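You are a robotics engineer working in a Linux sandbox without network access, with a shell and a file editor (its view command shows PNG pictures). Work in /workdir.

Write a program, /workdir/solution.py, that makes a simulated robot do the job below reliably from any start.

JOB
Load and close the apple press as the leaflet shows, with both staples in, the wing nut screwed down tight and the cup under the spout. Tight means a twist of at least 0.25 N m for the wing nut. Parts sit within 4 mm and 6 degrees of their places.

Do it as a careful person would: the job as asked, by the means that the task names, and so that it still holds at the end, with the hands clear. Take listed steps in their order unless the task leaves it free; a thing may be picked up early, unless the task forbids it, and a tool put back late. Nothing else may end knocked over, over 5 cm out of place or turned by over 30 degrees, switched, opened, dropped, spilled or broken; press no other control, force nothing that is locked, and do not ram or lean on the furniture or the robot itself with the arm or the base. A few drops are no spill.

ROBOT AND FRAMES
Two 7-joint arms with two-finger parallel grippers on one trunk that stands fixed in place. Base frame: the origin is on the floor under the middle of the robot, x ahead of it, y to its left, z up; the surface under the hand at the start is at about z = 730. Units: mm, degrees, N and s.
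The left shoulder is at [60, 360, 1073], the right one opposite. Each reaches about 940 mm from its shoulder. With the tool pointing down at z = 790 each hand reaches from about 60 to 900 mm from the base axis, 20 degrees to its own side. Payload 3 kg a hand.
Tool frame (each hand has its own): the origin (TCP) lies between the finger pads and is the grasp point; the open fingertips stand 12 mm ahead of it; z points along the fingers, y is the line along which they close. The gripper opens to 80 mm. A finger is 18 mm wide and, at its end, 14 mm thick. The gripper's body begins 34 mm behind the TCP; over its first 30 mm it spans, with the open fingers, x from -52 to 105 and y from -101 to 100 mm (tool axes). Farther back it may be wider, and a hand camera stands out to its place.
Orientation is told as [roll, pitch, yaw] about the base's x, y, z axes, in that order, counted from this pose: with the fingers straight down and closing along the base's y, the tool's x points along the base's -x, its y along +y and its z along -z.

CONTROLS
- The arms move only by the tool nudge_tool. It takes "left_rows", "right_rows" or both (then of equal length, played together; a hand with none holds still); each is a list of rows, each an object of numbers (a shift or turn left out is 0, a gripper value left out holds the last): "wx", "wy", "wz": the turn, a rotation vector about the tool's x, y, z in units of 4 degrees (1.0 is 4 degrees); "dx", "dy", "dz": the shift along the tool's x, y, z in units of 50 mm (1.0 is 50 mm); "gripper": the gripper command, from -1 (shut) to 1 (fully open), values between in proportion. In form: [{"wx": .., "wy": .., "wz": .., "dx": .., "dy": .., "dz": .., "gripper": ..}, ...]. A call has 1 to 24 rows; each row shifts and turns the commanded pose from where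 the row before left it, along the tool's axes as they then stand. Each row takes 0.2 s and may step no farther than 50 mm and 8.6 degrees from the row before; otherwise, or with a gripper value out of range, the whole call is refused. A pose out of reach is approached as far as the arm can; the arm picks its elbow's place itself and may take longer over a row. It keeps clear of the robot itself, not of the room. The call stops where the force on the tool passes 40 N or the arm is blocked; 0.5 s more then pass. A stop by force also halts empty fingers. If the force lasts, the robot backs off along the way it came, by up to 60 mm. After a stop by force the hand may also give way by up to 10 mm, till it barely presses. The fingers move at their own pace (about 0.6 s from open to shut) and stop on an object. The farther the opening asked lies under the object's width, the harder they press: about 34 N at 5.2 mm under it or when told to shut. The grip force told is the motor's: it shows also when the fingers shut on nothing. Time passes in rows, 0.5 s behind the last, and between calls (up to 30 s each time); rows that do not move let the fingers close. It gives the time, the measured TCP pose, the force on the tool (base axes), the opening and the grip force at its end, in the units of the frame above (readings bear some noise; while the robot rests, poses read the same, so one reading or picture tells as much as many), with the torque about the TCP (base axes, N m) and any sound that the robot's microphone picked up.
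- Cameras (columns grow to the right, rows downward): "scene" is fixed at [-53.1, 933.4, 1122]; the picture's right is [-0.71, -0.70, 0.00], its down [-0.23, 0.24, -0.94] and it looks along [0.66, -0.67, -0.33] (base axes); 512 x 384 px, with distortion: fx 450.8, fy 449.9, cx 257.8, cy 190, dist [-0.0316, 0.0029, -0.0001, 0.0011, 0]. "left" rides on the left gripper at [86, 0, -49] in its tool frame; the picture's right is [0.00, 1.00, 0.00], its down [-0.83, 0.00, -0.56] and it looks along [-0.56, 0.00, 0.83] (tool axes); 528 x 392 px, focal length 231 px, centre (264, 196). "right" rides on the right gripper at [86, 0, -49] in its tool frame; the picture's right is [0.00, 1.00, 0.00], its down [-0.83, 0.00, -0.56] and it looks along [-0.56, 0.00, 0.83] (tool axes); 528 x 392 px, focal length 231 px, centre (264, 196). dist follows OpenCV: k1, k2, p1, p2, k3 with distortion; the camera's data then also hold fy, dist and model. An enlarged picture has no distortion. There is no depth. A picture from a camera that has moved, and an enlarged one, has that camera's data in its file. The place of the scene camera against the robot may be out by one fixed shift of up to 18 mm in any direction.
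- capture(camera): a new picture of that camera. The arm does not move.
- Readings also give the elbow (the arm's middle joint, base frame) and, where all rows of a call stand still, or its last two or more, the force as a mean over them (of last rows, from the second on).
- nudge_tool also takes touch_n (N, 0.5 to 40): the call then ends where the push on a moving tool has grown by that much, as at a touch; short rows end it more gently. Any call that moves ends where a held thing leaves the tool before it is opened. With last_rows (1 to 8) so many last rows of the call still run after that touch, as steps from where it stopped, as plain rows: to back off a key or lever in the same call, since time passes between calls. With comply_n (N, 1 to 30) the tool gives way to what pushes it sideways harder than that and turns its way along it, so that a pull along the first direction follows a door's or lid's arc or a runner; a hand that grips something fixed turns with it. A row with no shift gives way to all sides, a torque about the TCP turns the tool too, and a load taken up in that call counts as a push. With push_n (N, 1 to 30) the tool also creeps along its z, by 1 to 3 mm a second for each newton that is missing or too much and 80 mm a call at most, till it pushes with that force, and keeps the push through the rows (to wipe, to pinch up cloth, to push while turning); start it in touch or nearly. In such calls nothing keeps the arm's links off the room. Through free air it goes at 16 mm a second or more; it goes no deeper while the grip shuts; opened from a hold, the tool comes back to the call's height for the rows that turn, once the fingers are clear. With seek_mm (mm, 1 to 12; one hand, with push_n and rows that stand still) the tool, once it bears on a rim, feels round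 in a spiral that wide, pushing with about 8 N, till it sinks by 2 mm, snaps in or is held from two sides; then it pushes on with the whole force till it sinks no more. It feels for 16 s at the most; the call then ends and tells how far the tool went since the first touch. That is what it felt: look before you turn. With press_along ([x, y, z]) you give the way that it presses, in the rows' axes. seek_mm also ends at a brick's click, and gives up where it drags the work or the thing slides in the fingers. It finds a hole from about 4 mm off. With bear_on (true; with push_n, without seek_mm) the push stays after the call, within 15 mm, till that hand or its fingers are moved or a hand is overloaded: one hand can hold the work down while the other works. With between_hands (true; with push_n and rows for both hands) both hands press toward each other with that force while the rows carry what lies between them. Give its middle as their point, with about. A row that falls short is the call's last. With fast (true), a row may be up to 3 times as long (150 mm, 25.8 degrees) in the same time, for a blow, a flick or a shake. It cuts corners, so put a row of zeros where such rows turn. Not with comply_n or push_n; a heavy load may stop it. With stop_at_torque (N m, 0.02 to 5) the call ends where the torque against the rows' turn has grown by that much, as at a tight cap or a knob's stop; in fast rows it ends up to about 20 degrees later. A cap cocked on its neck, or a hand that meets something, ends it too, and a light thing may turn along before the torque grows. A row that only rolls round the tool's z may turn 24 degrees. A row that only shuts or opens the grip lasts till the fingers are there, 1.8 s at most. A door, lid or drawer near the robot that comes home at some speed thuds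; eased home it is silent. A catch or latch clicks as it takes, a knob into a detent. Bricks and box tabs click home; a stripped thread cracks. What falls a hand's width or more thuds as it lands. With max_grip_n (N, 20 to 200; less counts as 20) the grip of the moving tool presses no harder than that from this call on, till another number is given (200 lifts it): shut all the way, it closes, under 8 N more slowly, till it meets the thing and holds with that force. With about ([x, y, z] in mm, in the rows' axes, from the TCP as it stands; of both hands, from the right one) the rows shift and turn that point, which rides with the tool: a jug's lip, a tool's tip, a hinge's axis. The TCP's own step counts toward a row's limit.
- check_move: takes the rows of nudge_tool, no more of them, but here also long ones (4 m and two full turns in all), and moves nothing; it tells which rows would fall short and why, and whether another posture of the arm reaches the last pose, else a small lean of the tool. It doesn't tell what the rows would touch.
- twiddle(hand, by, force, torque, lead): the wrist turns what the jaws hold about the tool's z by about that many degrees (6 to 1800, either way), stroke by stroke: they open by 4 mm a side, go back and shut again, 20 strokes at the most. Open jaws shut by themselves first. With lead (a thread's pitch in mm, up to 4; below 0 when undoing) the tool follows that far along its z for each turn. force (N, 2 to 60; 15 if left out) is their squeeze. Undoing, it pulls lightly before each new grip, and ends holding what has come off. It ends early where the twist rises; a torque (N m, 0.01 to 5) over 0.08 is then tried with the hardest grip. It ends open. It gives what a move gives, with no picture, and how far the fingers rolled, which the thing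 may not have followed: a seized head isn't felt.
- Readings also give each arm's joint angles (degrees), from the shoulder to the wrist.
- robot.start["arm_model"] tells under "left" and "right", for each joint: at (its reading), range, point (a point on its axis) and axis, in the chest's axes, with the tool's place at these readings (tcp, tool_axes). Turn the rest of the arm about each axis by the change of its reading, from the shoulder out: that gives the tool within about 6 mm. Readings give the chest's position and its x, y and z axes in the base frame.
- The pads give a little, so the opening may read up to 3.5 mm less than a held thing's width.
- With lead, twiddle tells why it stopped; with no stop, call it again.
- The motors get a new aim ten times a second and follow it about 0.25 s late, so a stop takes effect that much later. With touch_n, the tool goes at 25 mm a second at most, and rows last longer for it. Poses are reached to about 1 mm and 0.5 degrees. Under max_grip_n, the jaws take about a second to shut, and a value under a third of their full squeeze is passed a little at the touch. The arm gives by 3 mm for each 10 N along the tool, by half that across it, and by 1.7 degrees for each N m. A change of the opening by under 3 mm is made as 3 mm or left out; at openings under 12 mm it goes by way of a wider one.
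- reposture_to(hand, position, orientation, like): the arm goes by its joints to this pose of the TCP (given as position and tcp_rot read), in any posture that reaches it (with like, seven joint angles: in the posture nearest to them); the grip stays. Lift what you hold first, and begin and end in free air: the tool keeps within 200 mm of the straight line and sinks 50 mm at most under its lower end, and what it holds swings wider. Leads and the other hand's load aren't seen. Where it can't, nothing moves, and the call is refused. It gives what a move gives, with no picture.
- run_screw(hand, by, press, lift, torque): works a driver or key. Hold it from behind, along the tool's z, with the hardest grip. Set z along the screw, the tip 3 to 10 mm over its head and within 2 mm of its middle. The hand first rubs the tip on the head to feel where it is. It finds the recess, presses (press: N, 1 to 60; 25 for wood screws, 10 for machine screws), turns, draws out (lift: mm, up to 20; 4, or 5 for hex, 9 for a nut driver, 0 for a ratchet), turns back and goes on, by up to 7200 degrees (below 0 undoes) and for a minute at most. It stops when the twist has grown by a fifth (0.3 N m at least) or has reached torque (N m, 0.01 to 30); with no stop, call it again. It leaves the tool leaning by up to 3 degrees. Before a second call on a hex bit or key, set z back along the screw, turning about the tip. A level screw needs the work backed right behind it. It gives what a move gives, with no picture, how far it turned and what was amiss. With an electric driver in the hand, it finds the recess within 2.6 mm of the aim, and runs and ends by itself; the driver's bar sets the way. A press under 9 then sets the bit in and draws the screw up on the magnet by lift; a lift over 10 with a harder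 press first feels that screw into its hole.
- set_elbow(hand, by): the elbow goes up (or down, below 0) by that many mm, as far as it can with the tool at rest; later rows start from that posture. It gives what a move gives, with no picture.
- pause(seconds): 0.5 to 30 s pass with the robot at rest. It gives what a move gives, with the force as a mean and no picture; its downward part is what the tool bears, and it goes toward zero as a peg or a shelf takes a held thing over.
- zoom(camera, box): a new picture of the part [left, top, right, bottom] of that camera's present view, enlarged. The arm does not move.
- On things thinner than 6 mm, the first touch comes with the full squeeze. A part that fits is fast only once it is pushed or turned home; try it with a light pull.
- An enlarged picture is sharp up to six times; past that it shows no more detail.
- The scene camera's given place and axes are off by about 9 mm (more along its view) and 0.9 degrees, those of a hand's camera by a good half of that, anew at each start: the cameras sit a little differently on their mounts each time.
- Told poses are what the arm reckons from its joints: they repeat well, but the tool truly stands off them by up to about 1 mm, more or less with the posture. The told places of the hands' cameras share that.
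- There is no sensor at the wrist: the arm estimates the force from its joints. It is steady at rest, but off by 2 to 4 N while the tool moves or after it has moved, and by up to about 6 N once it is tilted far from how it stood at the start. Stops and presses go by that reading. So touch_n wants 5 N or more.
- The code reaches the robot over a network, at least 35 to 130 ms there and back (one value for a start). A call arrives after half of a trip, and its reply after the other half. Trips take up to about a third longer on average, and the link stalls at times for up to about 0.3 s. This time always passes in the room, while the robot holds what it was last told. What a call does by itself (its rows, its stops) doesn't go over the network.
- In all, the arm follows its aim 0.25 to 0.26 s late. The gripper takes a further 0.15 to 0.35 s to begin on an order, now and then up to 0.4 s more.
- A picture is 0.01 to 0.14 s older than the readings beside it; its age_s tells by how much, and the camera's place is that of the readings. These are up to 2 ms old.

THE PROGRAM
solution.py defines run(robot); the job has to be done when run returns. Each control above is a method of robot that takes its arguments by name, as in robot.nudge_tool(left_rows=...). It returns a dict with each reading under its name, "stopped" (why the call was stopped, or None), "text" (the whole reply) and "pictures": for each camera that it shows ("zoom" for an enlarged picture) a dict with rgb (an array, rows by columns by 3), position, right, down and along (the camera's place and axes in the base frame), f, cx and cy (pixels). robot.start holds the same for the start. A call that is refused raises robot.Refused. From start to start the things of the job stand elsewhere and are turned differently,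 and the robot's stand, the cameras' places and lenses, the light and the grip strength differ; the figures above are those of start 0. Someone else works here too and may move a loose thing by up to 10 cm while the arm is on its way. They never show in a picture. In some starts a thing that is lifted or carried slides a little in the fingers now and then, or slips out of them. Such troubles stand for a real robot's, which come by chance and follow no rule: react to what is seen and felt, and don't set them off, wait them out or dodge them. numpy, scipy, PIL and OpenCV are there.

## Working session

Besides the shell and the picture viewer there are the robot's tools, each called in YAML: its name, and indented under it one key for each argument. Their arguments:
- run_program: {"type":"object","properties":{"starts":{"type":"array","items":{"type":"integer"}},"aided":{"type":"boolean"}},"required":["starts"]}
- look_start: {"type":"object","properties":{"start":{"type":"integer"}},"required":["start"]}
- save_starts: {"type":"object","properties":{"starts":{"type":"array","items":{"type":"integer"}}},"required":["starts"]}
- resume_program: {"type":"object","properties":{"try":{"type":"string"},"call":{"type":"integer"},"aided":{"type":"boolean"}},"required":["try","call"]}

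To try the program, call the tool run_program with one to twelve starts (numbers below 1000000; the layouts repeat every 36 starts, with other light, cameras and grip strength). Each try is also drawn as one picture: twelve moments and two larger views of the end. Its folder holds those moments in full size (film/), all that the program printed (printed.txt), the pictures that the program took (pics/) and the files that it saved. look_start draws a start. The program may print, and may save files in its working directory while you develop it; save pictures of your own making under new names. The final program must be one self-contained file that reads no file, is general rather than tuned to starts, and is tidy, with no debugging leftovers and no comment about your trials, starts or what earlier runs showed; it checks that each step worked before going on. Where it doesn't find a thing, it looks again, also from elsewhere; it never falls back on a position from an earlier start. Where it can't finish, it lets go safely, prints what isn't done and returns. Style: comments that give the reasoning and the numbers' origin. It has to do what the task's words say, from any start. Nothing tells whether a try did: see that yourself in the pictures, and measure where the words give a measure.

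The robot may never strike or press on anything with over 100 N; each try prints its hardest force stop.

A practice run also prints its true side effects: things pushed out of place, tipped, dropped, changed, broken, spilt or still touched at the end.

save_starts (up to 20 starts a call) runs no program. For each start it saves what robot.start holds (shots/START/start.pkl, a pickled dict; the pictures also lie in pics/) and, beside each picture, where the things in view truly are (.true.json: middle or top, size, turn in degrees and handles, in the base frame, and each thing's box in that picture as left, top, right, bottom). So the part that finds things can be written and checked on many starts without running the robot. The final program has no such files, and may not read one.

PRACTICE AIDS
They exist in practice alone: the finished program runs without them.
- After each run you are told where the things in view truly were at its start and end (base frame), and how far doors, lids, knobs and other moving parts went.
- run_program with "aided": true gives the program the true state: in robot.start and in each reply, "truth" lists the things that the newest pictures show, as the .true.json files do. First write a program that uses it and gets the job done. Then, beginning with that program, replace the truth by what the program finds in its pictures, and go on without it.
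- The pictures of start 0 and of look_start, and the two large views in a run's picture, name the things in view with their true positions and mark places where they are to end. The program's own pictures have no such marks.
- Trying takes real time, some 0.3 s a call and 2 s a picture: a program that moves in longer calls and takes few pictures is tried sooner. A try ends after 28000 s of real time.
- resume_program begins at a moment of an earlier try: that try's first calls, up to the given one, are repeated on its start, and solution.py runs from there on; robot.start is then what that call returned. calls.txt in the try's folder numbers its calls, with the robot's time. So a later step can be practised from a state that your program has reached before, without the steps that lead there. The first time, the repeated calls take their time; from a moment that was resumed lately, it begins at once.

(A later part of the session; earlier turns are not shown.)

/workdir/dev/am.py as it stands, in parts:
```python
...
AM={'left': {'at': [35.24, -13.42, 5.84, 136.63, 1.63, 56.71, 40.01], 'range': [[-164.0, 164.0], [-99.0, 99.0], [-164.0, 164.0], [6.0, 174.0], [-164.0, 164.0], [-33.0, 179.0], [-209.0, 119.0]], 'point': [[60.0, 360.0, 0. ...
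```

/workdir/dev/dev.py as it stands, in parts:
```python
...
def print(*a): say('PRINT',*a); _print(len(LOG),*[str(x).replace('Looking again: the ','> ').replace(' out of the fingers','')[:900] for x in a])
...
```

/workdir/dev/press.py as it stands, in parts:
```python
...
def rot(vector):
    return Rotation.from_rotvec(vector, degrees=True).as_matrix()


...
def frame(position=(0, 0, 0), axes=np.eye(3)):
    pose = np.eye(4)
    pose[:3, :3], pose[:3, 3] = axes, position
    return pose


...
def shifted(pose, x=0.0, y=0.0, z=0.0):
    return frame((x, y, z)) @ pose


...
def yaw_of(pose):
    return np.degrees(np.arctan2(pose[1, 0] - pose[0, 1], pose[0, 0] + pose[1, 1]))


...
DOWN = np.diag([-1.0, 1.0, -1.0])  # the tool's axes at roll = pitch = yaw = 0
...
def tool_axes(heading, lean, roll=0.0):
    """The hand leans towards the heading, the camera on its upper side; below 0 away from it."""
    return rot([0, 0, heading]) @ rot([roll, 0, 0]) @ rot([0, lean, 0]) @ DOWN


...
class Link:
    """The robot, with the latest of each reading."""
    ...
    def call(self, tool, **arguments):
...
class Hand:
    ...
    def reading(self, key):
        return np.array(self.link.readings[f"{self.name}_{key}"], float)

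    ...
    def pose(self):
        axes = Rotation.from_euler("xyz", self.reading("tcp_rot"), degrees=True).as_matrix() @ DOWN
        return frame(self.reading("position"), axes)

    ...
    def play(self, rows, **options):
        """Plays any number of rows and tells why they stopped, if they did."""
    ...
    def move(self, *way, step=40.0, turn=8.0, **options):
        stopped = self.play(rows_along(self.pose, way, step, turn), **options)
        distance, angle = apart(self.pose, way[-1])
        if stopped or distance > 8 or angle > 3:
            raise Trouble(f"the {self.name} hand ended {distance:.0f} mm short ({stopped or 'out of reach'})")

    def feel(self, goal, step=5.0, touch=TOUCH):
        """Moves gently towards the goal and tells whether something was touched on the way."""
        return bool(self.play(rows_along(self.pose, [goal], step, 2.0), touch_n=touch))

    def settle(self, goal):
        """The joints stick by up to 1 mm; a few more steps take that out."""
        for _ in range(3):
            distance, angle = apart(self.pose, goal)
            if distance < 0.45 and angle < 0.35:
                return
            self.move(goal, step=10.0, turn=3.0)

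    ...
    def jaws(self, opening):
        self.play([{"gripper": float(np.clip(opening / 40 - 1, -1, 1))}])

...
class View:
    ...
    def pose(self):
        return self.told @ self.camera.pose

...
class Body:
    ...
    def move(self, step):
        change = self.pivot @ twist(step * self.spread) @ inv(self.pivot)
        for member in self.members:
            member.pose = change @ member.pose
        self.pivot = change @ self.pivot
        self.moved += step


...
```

```bash
cd /workdir && sed -n 301,620p dev/src/60_job.py
```

```text
        """Frames that lift the held part. One that is under the tray or its spout is drawn out first."""
        points, stand = apply(hand.thing.pose, hand.thing.kind.points), Relief([self.stand])
        low, outwards = points[points[:, 2] < TABLE + SPOUT_FOOT], (points.mean(0) - self.stand.pose[:3, 3]) * [1, 1, 0]
        out = np.zeros(3)
        while (stand.under(low + out, 6) > TABLE + SPOUT_FOOT).any():
            out += 4 * outwards / norm(outwards)
        return [shifted(hand.pose, *out + [0, 0, z]) for z in ((2, LIFT) if out.any() else (LIFT,))]

    def check_side(self, hand, block, grip):
        """A block is 24 mm wide and 22 high. Which side is up is hard to see, but the jaws tell."""
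        hand.jaws(0)
        if abs(hand.width - (24 + BLOCK_HEIGHT - grip.width)) < 0.8:
            (rest,) = besides(BLOCK.rests, block.rest)
            block.pose = block.pose @ inv(block.rest.centred) @ rest.centred
            raise Trouble("the block lies on its other side")

    def hand_over(self, giver, meeting):
        """Brings the held part to the meeting and gives the other hand, which then holds it."""
        thing, taker, grip = giver.thing, self.hands[meeting.hand], meeting.grip
        self.travel(giver, [giver.tool_for(pose) for pose in (meeting.outside(), meeting.above(), meeting.at())])
        self.measure_held(giver)
        if hands_clash(inv(giver.held), giver.width, grip.tool, grip.width, 2.0):
            raise Trouble(f"the {thing.kind.name} has slid too far for the other hand to take it")
        self.travel(taker, [backed(meeting.at() @ grip.tool, back) for back in (WAIT, WAIT / 2, 0)])
        taker.jaws(grip.width + OPENINGS[1] + 4)
        try:
            giver.move(giver.tool_for(meeting.at()), step=30.0)
            self.measure_held(giver)
            for back in (WAIT / 2, 45):
                taker.move(backed(thing.pose @ grip.tool, back), step=25.0)
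                giver.check_hold()
                scene = self.things + [Thing(GRIPPER, giver.pose), *fingers_at(giver.pose, giver.width)]
                locate([taker.look()], [thing], scene, [(1.5,) * 6])
            taker.come_to(thing, grip)
            taker.grasp(thing, grip)
            giver.let_go(OPENINGS[1])
        finally:
            # The empty hand backs away first, and then out of the other's way.
            empty = giver if taker.thing else taker
            empty.jaws(empty.width + RELEASE * (empty is taker))
            empty.move(backed(empty.pose, 30), step=8.0)
            empty.move(backed(empty.pose, WAIT - 60))
            self.park(empty)
        self.measure_held(taker)
        return taker

    def give(self, hand, goal):
        """Carries the held part to the goal and lowers it there; it is still held afterwards."""
        self.travel(hand, [hand.tool_for(pose) for pose in (goal.outside(), goal.above(), goal.at())])
        if goal.place:
            self.measure_press([self.measure_held(hand)])
        # What catches on an edge is lifted and tried again a little to the side.
        for aside in ((0, 0), (0, 0), (1.5, 0), (0, 1.5), (-1.5, 0), (0, -1.5)):
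            hand.move(hand.tool_for(goal.above()), step=15.0)
            view = self.measure_held(hand)
            if goal.place:
                self.measure_press([view])
            if goal.place and hand.thing.kind is CUP:
                # From so low down the rounded edges of the base mislead by up to 3 mm; the ring does not.
                goal.stand = Thing(RING, self.stand.pose)
                locate([view], [goal.stand], besides(self.things, self.stand), [level(2, 0)])
            if goal.place and hand.thing.kind is STAPLE:
                down = self.pin(hand, goal, view, aside)
            else:
                hand.settle(hand.tool_for(goal.at(*aside, goal.rise)))
                down = hand.lower(goal.at(*aside), goal.fall if goal.place else ASKEW_FALL)
            if down:
                return
            hand.move(at_height(hand.pose, hand.tool_for(goal.above())[2, 3]), step=12.0)
        raise Trouble(f"the {hand.thing.kind.name} does not go down where it should", goal.place and self.stand)

    def pin(self, hand, goal, view, aside):
        """Puts a staple into the lugs and tells whether it went down.

        The halves may stand too far apart for both prongs at once. So the staple tilts, one
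        prong goes in a little and draws its half up, and the other one follows as it rights itself.
        """
        halves, level_pose = self.all_of(BASKET), goal.at()
        refine([view], [Body([half], level(1.5, 1.5)) for half in halves], self.things)
        holes = np.vstack([apply(half.pose, [(x, HOLE_Y, LUG_TOP) for x in (HOLE_X, -HOLE_X)]) for half in halves])
        holes = apply(inv(level_pose), holes + self.stand.pose[:3, :2] @ aside)
        lead, other = sorted(holes[np.argsort(norm(holes, axis=1))[:2]], key=lambda hole: -abs(hole[1]))
        side = np.sign(lead[1])
        line = (lead - other) / norm(lead - other)
        axes = rot([0, 0, -np.degrees(np.arcsin(side * line[0]))])

        def staple(tip, height, tilt):
            """The staple's frame with the leading tip at a height over a point."""
            return level_pose @ frame(tip + [0, 0, height], axes @ rot([-side * tilt, 0, 0])) @ frame((0, -side * HOLE_Y, 0))

        hand.move(hand.tool_for(staple(lead, 6, 15)), step=10.0, turn=4.0)
        hand.settle(hand.tool_for(staple(lead, 3, 15)))
        drawn = other + 2 * HOLE_Y * line
        for pose in (staple(lead, -4, 15), staple(drawn, -4, 15), staple(drawn, -5, 0), staple(drawn, -16, 0)):
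            if hand.feel(hand.tool_for(pose), step=1.0):
                return False
        # With both prongs in, the staple takes the halves along to the middle.
        hand.feel(hand.tool_for(goal.at(z=PRONG - 18)), step=1.0)
        return hand.lower(hand.pose @ hand.held @ frame((0, 0, 18 - PRONG)))

    def release(self, hand, pose, ease=0.0):
        """Lets go of the part, which then stands at about this pose, and gives two views of it."""
        thing = hand.thing
        if ease:
            hand.move(shifted(hand.pose, z=ease))
        hand.let_go(RELEASE + 2)
        thing.pose = pose
        hand.move(shifted(hand.pose, z=HOVER / 2), step=10.0)
        views = [hand.look()]
        hand.move(shifted(hand.pose, z=HOVER / 2))
        return views + [hand.look()]

    def free_spot(self, hand):
        return self.planner.free_spot(hand.name, hand.grip, hand.thing, self.relief(hand), self.table)

    def transfer(self, plan):
        hand, thing, goal = self.call_up(plan.hand), plan.thing, plan.goal
        self.reach_for(hand, plan)
        if isinstance(goal, Drag):
            hand.draw(goal.at() @ plan.grip.tool)
            thing.pose, thing.detours = goal.at(), thing.detours + 1
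            raise Lost(thing, "has been drawn aside")
        self.take(hand, thing, plan.grip)
        if isinstance(goal, Meeting):
            hand = self.hand_over(hand, goal)
            goal = goal.onward or self.free_spot(hand)
        self.give(hand, goal)
        if thing.kind is NUT and goal.place:
            thing.pose = upright(*hand.pose[:2, 3], hand.pose[2, 3] - hand.grip.tool[2, 3], yaw_of(hand.pose @ hand.held))
            hand.thing = None
            return self.screw_down(hand, thing, goal.place)
        # The finger inside a basket half rests on the bag and would drag it along as it opens.
        views = self.release(hand, goal.at(), 2.0 * (thing.kind is BASKET and bool(goal.place)))
        if goal.place:
            self.measure_press(views)
        if self.support_of(views, thing) < GONE:
            raise Lost(thing)
        self.adopt()
        thing.detours += not thing.place
        if goal.place and not thing.place:
            raise Trouble(f"the {thing.kind.name} seems to be off its place", thing)
        for part in self.strays(views) if goal.place else ():
            raise Trouble(f"a {part.kind.name} seems to have been pushed out of its place", part)

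    # ------------------------------------------------------------ the wing nut

    def screw_down(self, hand, nut, place):
        """Turns the nut, which is on the screw and in the jaws, down in half turns till it is tight."""
        for _ in range(20):  # 12 mm at a pitch of 2 mm are 12 half turns
            before = hand.pose
            tight = self.stroke(hand)
            sunk = before[2, 3] - hand.pose[2, 3]
            nut.pose = upright(*nut.pose[:3, 3] - [0, 0, sunk], yaw_of(nut.pose) + yaw_of(hand.pose @ inv(before)))
            hand.jaws(56)
            hand.move(shifted(hand.pose, z=34))
            if tight and nut.pose[2, 3] - (self.stand.pose @ place.pose)[2, 3] > 5:
                raise Trouble("the wing nut jams above the plate", nut)
            if tight:
                nut.place = place
                return
            hand.roll(-180, 22.5)
            self.grip_nut(hand, nut)
        raise Trouble("the wing nut does not get tight", nut)

    def grip_nut(self, hand, nut):
        """The pads may slip on the hub, so the wings are looked at anew.

        The fingers come down 35 degrees ahead, close behind the wings, which they push once it gets hard.
        """
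        foot = nut.pose[:3, 3]
        locate([hand.look()], [nut], self.things, [level(1, 3), level(1, 20)])
        nut.pose = upright(*foot, yaw_of(nut.pose))
        heading = yaw_of(hand.pose @ frame(axes=DOWN))
        tool = frame(foot + [0, 0, 21], tool_axes(heading + wrap(yaw_of(nut.pose) - 35 - heading, 180), 0))
        hand.move(shifted(tool, z=30))
        if hand.feel(tool):
            raise Trouble("the fingers touched the wing nut on their way down", nut)
        hand.settle(tool)
        hand.jaws(0)

    def stroke(self, hand):
        """Turns as far as the wrist goes, pushing lightly; tells whether the nut got tight."""
        for _ in range(8):
            room = hand.arm.roll_room(hand.joints)
            if room > 8 and hand.roll(min(room, 240), 10, push_n=5, stop_at_torque=0.5):
                # The torque reads true only at rest, so the last of the way goes in small steps.
                for _ in range(4):
                    hand.roll(4, 2)
                    if hand.reading("wrist_torque")[2] > TIGHT:
                        hand.roll(-2, 2)
                        return True
        return False

    def resume_nut(self, nut, place):
        """Goes back to a nut that is on the screw already."""
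        takes = self.planner.takes([nut.pose], [choice for choice in NUT.upright.choices if choice[1].exact], Relief(self.things))[0]
        if not takes:
            raise Trouble("no hand gets at the wing nut", nut)
        name, grip = min(takes, key=lambda choice: takes[choice][1])
        hand = self.call_up(name)
        hand.jaws(56)
        self.travel(hand, [shifted(nut.pose @ grip.tool, z=34)])
        self.grip_nut(hand, nut)
        self.screw_down(hand, nut, place)

    # ------------------------------------------------------------ all steps

    def advance(self, places):
        """One transfer towards filling one of the places."""
        parts = self.loose(places[0].kind)
        if parts[0].kind is NUT and self.off_screw(parts[0]) < 4:
            return self.resume_nut(parts[0], places[0])
        # Parts that lie on the tray (103 mm in radius) but not in their places are in the way. The top one comes off first.
        astray = [part for part in self.loose() if self.off_screw(part) < 115 and part.middle()[2] > TABLE + TRAY_FLOOR]
        if astray[1:] or besides(astray, *parts):
            parts = [max(astray, key=lambda part: part.middle()[2])]
            plans = self.planner.aside(self.things, parts[0], self.table)
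        else:
            parts = astray or parts
            goals = [Goal(pose, place, self.stand) for place in places for pose in place.poses()]
            plans = self.planner.choose(self.things, parts, goals, self.table)
        if not plans:
            raise Trouble(f"no grip brings the {parts[0].kind.name} to where it has to go", parts[0])
        plan = min(plans, key=lambda plan: plan.cost + self.setbacks[plan.hand, plan.grip])
        try:
            self.transfer(plan)
        except Trouble:
            self.setbacks[plan.hand, plan.grip] += 1
            raise

    def set_down(self, hand):
        """Puts down, by feel, what the hand still holds after a trouble."""
        thing = hand.thing
        for pose in self.way_up(hand):
            hand.feel(pose, step=10.0, touch=15.0)
        goal = self.free_spot(self.call_up(hand.name))
        self.travel(hand, [hand.tool_for(goal.at(z=2 * LIFT)), hand.tool_for(goal.at())])
        hand.lower(goal.at(), ASKEW_FALL)
        self.release(hand, goal.at())
        return Trouble(f"the {thing.kind.name} was put down", thing)

    def clear_hands(self):
        """Opens the hands a little and takes them up."""
        for hand in self.hands.values():
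            if hand.pose[2, 3] < TABLE + SCREW_TOP + 80:
                hand.let_go(RELEASE)
                hand.feel(shifted(hand.pose, z=HOVER), step=10.0, touch=15.0)
                self.rise(hand)

    def recover(self, troubles):
        """Frees the hands and looks at what the troubles were about."""
        troubles += [self.set_down(hand) for hand in self.hands.values() if hand.thing]
        self.clear_hands()
        while troubles:
            trouble = troubles.pop()
            if trouble.thing in self.things:
                self.look_around(trouble)
        if self.missing():
            self.survey()

    def work(self):
        for hand in self.hands.values():
            hand.move(at_height(hand.pose, TABLE + 370))
        self.survey()
        self.load()

    def load(self):
        troubles, attempts = [], Counter()
        while self.undone():
            places = self.undone()[0]
            kind = places[0].kind
            attempts[tuple(places)] += 1
            if attempts[tuple(places)] > MOST_ATTEMPTS:
                raise Trouble(f"the {kind.name} does not get into its place")
            if not troubles and not (self.all_of(STAND) and self.loose(kind)):
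                raise Trouble(f"the {(kind if self.all_of(STAND) else STAND).name} is not to be seen")
            try:
                if troubles:
                    self.recover(troubles)
                else:
                    self.advance(places)
            except Trouble as trouble:
                print(f"Looking again: {trouble}.")
                troubles.append(trouble)

    def leave(self):
        for hand in self.hands.values():
            with suppress(Trouble):
                if hand.thing:
                    self.set_down(hand)
            if hand.thing:  # there is no way to a free spot, so it goes onto whatever is below
                hand.feel(at_height(hand.pose, TABLE))
                hand.let_go(RELEASE)
        self.clear_hands()
        for hand in self.hands.values():
            self.park(hand)


def carry_out(job):
    for action in (job.work, job.leave):
        try:
            action()
        except Trouble as trouble:
            print(f"Giving up: {trouble}.")
    undone = ", ".join(place.kind.name for places in job.undone() for place in places)
    print(f"Not done, since these are not in place: {undone}." if undone else
          "The press is loaded and closed, the wing nut is tight and the cup is under the spout.")


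def run(robot):
    carry_out(Job(Link(robot)))
```

```bash
cd /workdir && cp dev/x.py dev/x_scoop.py && cat > dev/x.py <<'EOF'

def run(robot):
    robot.start['arm_model']=AM
    link=Link(robot); h=Hand(link,'right'); f=lambda v:np.round(np.array(v,float),1).tolist(); ims=[]
    def plate():
        r=link.call('capture',camera='right'); ims.append(r['pictures']['right']['rgb']); return [(t['centre'],t['tilt']) for t in r['truth'] if t['name']=='thrust plate']
    c=np.array(plate()[0][0],float); c[2]=750; print(f(c),f(h.reading('tcp_rot')),f(h.joints))
    hd=yaw_of(h.pose@frame(axes=DOWN)); hd=0 if abs(hd)<100 else 180
    LEAN,ROLL,W=(40 if hd==0 else -40),-9,44
    A=tool_axes(hd,LEAN,ROLL)
    v=min([np.array([x,-W/2,12.]) for x in (9,-9)],key=lambda p:(A@p)[2])
    def tool(z): return frame(c+rot([0,0,hd])@[0,5.5,z],A)@frame(-v)
    h.move(shifted(h.pose,z=40)); h.jaws(W); h.move(tool(60)); h.move(tool(8)); h.settle(tool(8)); print(plate())
    print(h.feel(tool(-9),step=1.), f(h.pose[:3,3]-tool(0)[:3,3]), f(h.reading('wrist_force')),plate())
    h.move(shifted(h.pose,z=2.)); print(f(h.pose[:3,3]-tool(0)[:3,3]), f(h.reading('wrist_force')),plate())
    h.jaws(0); print(h.width,plate())
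    h.move(shifted(h.pose,z=40),step=12.); print(h.width,plate())
    h.move(shifted(h.pose,z=120),step=30.); print(h.width,plate())
    h.move(h.pose@frame(axes=rot([40,0,0])),turn=7.); print(h.width,plate())
    h.move(h.pose@frame(axes=rot([-80,0,0])),turn=7.); print(h.width,plate())
    cv2.imwrite('m.png',np.vstack([np.hstack(ims[i:i+3]) for i in (0,3,6)])[...,::-1])
EOF
./dev/build.sh dev/am.py dev/x.py; cat dev/build.sh
```

```text
#!/bin/bash
cd /workdir; cat dev/src/*.py > dev/press.py; cat dev/press.py "$@" > solution.py; python3 -m py_compile solution.py
```

resume_program:
  try: "030_start151"
  call: 97
  aided: true

```text
start 151: the program crashed; ended at 212 s after 15 calls; force stops 0; side effects: none; picture: runs/034_start151/film.png
truly, at the start (base frame, mm): press stand middle [585.0, 135.0, 854.0], turned -90.0 degrees; basket half middle [378.0, 217.0, 774.0], turned -103.0 degrees; pomace bag middle [773.0, 344.0, 767.0], turned 75.0 degrees; press board middle [640.0, -149.0, 744.0], turned -86.0 degrees; basket staple middle [701.0, 645.0, 764.0], turned -69.0 degrees; press block middle [321.0, -80.0, 741.0], turned -110.0 degrees; press block middle [432.0, -206.0, 741.0], turned -90.0 degrees; basket half middle [564.0, 418.0, 774.0], turned -66.0 degrees; pomace bag middle [832.0, 595.0, 767.0], turned -31.0 degrees; press board middle [747.0, -149.0, 744.0], turned -97.0 degrees; basket staple middle [643.0, 623.0, 764.0], turned -69.0 degrees; press block middle [517.0, -115.0, 741.0], turned 132.0 degrees; press block middle [497.0, -272.0, 741.0], turned 92.0 degrees; thrust plate middle [659.0, -289.0, 740.0], turned -95.0 degrees; juice cup middle [309.0, 528.0, 752.0], turned 26.0 degrees; wing nut middle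 [766.0, -333.0, 745.0], turned 120.0 degrees
truly, at the end (base frame, mm): press stand middle [585.0, 135.0, 854.0], turned -90.0 degrees; pomace bag middle [773.0, 344.0, 767.0], turned 75.0 degrees; basket staple middle [701.0, 645.0, 764.0], turned -69.0 degrees; basket half middle [564.0, 418.0, 774.0], turned -66.0 degrees; pomace bag middle [832.0, 595.0, 767.0], turned -31.0 degrees; press board middle [747.0, -149.0, 744.0], turned -97.0 degrees; basket staple middle [643.0, 623.0, 764.0], turned -69.0 degrees; press block middle [497.0, -272.0, 741.0], turned 92.0 degrees; thrust plate middle [565.0, -436.0, 740.0], turned 93.0 degrees; juice cup middle [309.0, 528.0, 752.0], turned 26.0 degrees; wing nut middle [766.0, -333.0, 745.0], turned 120.0 degrees; leaflet middle [919.0, -150.0, 863.0], turned -90.0 degrees
[566.0, -438.0, 750.0] [-0.1, 0.3, -88.7] [43.3, 31.3, -44.3, 132.7, 44.3, 31.7, 52.4]
[([566.0, -438.0, 740.0], 180)]
False [0.6, -0.9, -7.4] [-1.0, 0.2, 4.3] [([566.0, -438.0, 740.0], 180)]
[0.2, -0.8, -6.8] [-1.0, 0.6, 1.8] [([566.0, -438.0, 740.0], 180)]
35.6 [([565.0, -437.0, 740.0], 179)]
Traceback (most recent call last):
  File "solution.py", line 2318, in run
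    h.move(shifted(h.pose,z=40),step=12.); print(h.width,plate())
    ~~~~~~^^^^^^^^^^^^^^^^^^^^^^^^^^^^^^^
  File "solution.py", line 1185, in move
    raise Trouble(f"the {self.name} hand ended {distance:.0f} mm short ({stopped or 'out of reach'})")
<run_path>.Trouble: the right hand ended 13 mm short (stopped in row 3 (right hand): the held thing left the tool; the commanded pose is now the measured one)
```

```bash
cd /workdir && ls runs/034_start151/pics runs/034_start151/film; tail -20 runs/034_start151/calls.txt | cut -c1-250; python3 - <<'EOF'
import cv2,glob,numpy as np
fs=sorted(glob.glob('/workdir/runs/034_start151/pics/*right.png'))
print(len(fs))
ims=[cv2.resize(cv2.imread(f)[130:392,130:400],None,fx=2,fy=2) for f in fs[-6:]]
cv2.imwrite('/workdir/tmp/a.png',np.vstack([np.hstack(ims[:3]),np.hstack(ims[3:])]))
EOF
```

```text
runs/034_start151/film:
00_196s.png
01_196s.png
02_196s.png
03_208s.png
04_208s.png
05_208s.png
06_208s.png
07_208s.png
08_208s.png
09_212s.png
10_212s.png
11_212s.png

runs/034_start151/pics:
118_right.json
118_right.png
119_right.json
119_right.png
126_right.json
126_right.png
129_right.json
129_right.png
131_right.json
131_right.png
133_right.json
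133_right.png
93 193.3 s nudge_tool
94 194.7 s nudge_tool
95 194.7 s check_move
96 195.5 s nudge_tool
97 195.6 s capture
98 195.7 s capture
99 196.5 s nudge_tool
100 197.7 s nudge_tool
101 200.7 s nudge_tool
102 201.7 s nudge_tool
103 202.5 s nudge_tool
104 203.2 s nudge_tool
105 203.3 s capture
106 207.5 s nudge_tool
107 207.6 s capture
108 208.5 s nudge_tool
109 208.6 s capture
110 210.3 s nudge_tool
111 210.3 s capture
112 211.5 s nudge_tool
6
```

View /workdir/tmp/a.png

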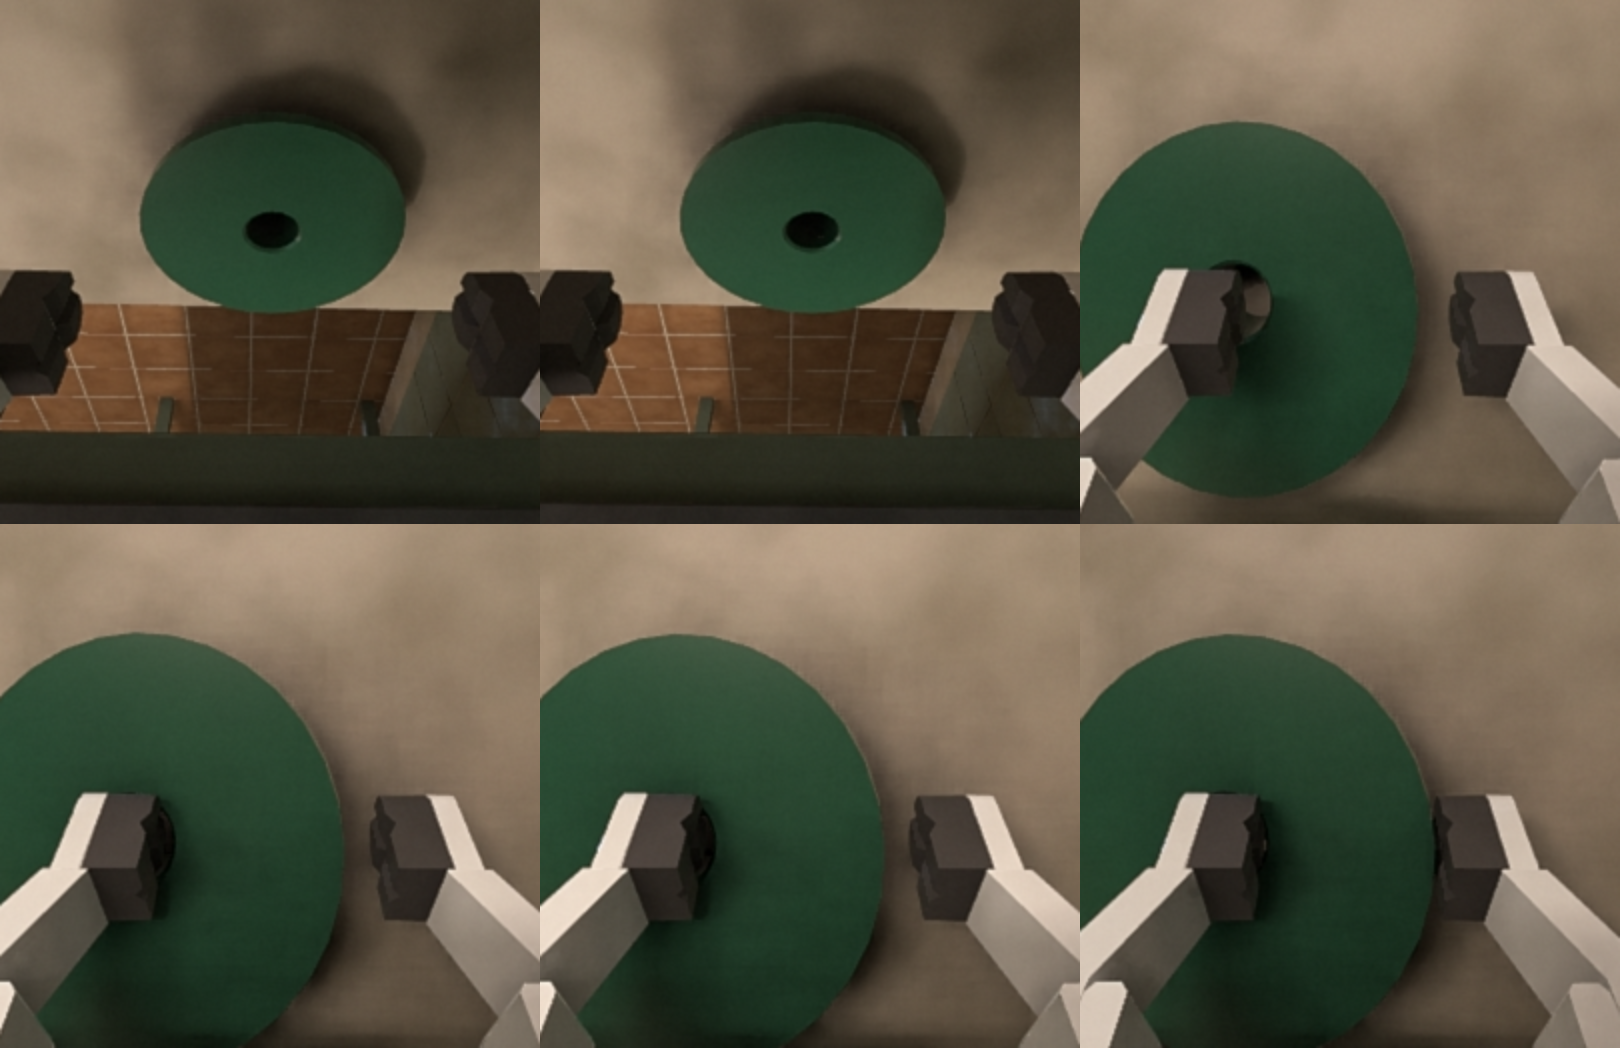

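```bash
cd /workdir && cat > dev/x.py <<'EOF'

def run(robot):
    robot.start['arm_model']=AM
    link=Link(robot); h=Hand(link,'right'); f=lambda v:np.round(np.array(v,float),1).tolist(); ims=[]
    def plate():
        r=link.call('capture',camera='right'); ims.append(r['pictures']['right']['rgb']); return [(t['centre'],t['tilt']) for t in r['truth'] if t['name']=='thrust plate']
    hd=0
    h.move(shifted(h.pose,z=40))
    for LEAN,ROLL,G in ((40,0,200),(40,-18,200),(40,10,200),(20,-25,200),(40,-9,20),(0,-30,200)):
        c=np.array(plate()[0][0],float); c[2]=750; W=44
        A=tool_axes(hd,LEAN,ROLL)
        v=min([np.array([x,-W/2,12.]) for x in (9,-9)],key=lambda p:(A@p)[2]); v[0]*=LEAN!=0
        def tool(z): return frame(c+rot([0,0,hd])@[0,4.5,z],A)@frame(-v)
        h.jaws(W); h.move(tool(60)); h.move(tool(8)); h.settle(tool(8))
        t=h.feel(tool(-13),step=1.); print((LEAN,ROLL,G),t,f(h.pose[:3,3]-tool(0)[:3,3]), f(h.reading('wrist_force')))
        h.play([{'gripper':-1.}],max_grip_n=G); print(' shut',h.width,f(h.pose[:3,3]-tool(0)[:3,3]),f(h.reading('wrist_force')),plate())
        try:
            for dz in (6,6,10,30):
                h.move(shifted(h.pose,z=dz),step=5.); print('  up',dz,h.width,plate())
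            h.move(tool(-2),step=8.)
        except Trouble as e: print('  ',e)
        h.jaws(W); h.move(tool(60))
EOF
./dev/build.sh dev/am.py dev/x.py
```

```text
(no output)
```

resume_program:
  try: "030_start151"
  call: 97
  aided: true

```text
start 151: the program crashed; ended at 244 s after 45 calls; force stops 0; side effects: none; picture: runs/035_start151/film.png
truly, at the start (base frame, mm): press stand middle [585.0, 135.0, 854.0], turned -90.0 degrees; basket half middle [378.0, 217.0, 774.0], turned -103.0 degrees; pomace bag middle [773.0, 344.0, 767.0], turned 75.0 degrees; press board middle [640.0, -149.0, 744.0], turned -86.0 degrees; basket staple middle [701.0, 645.0, 764.0], turned -69.0 degrees; press block middle [321.0, -80.0, 741.0], turned -110.0 degrees; press block middle [432.0, -206.0, 741.0], turned -90.0 degrees; basket half middle [564.0, 418.0, 774.0], turned -66.0 degrees; pomace bag middle [832.0, 595.0, 767.0], turned -31.0 degrees; press board middle [747.0, -149.0, 744.0], turned -97.0 degrees; basket staple middle [643.0, 623.0, 764.0], turned -69.0 degrees; press block middle [517.0, -115.0, 741.0], turned 132.0 degrees; press block middle [497.0, -272.0, 741.0], turned 92.0 degrees; thrust plate middle [659.0, -289.0, 740.0], turned -95.0 degrees; juice cup middle [309.0, 528.0, 752.0], turned 26.0 degrees; wing nut middle [766.0, -333.0, 745.0], turned 120.0 degrees
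truly, at the end (base frame, mm): 
(40, 0, 200) True [-0.7, 0.5, -4.9] [-2.0, 0.7, 2.7]
 shut 35.0 [-1.1, -0.1, -4.4] [-2.9, 0.5, 5.4] [([565.0, -438.0, 740.0], 179)]
   the right hand ended 1 mm short (stopped in row 2 (right hand): the held thing left the tool; the commanded pose is now the measured one)
(40, -18, 200) True [0.4, -0.7, -2.5] [-1.0, 1.7, 2.8]
 shut 34.3 [0.5, -0.6, -1.8] [-1.9, 1.7, 5.4] [([566.0, -445.0, 740.0], 180)]
   the right hand ended 0 mm short (stopped in row 2 (right hand): the held thing left the tool; the commanded pose is now the measured one)
(40, 10, 200) True [0.4, -0.1, 1.7] [-1.4, 0.9, 4.6]
 shut 0.0 [0.3, -0.1, 1.7] [-1.3, 0.5, 3.4] []
  up 6 0.0 []
  up 6 0.0 []
  up 10 0.0 []
  up 30 0.0 []
Traceback (most recent call last):
  File "solution.py", line 2311, in run
    c=np.array(plate()[0][0],float); c[2]=750; W=44
               ~~~~~~~^^^
IndexError: list index out of range
```

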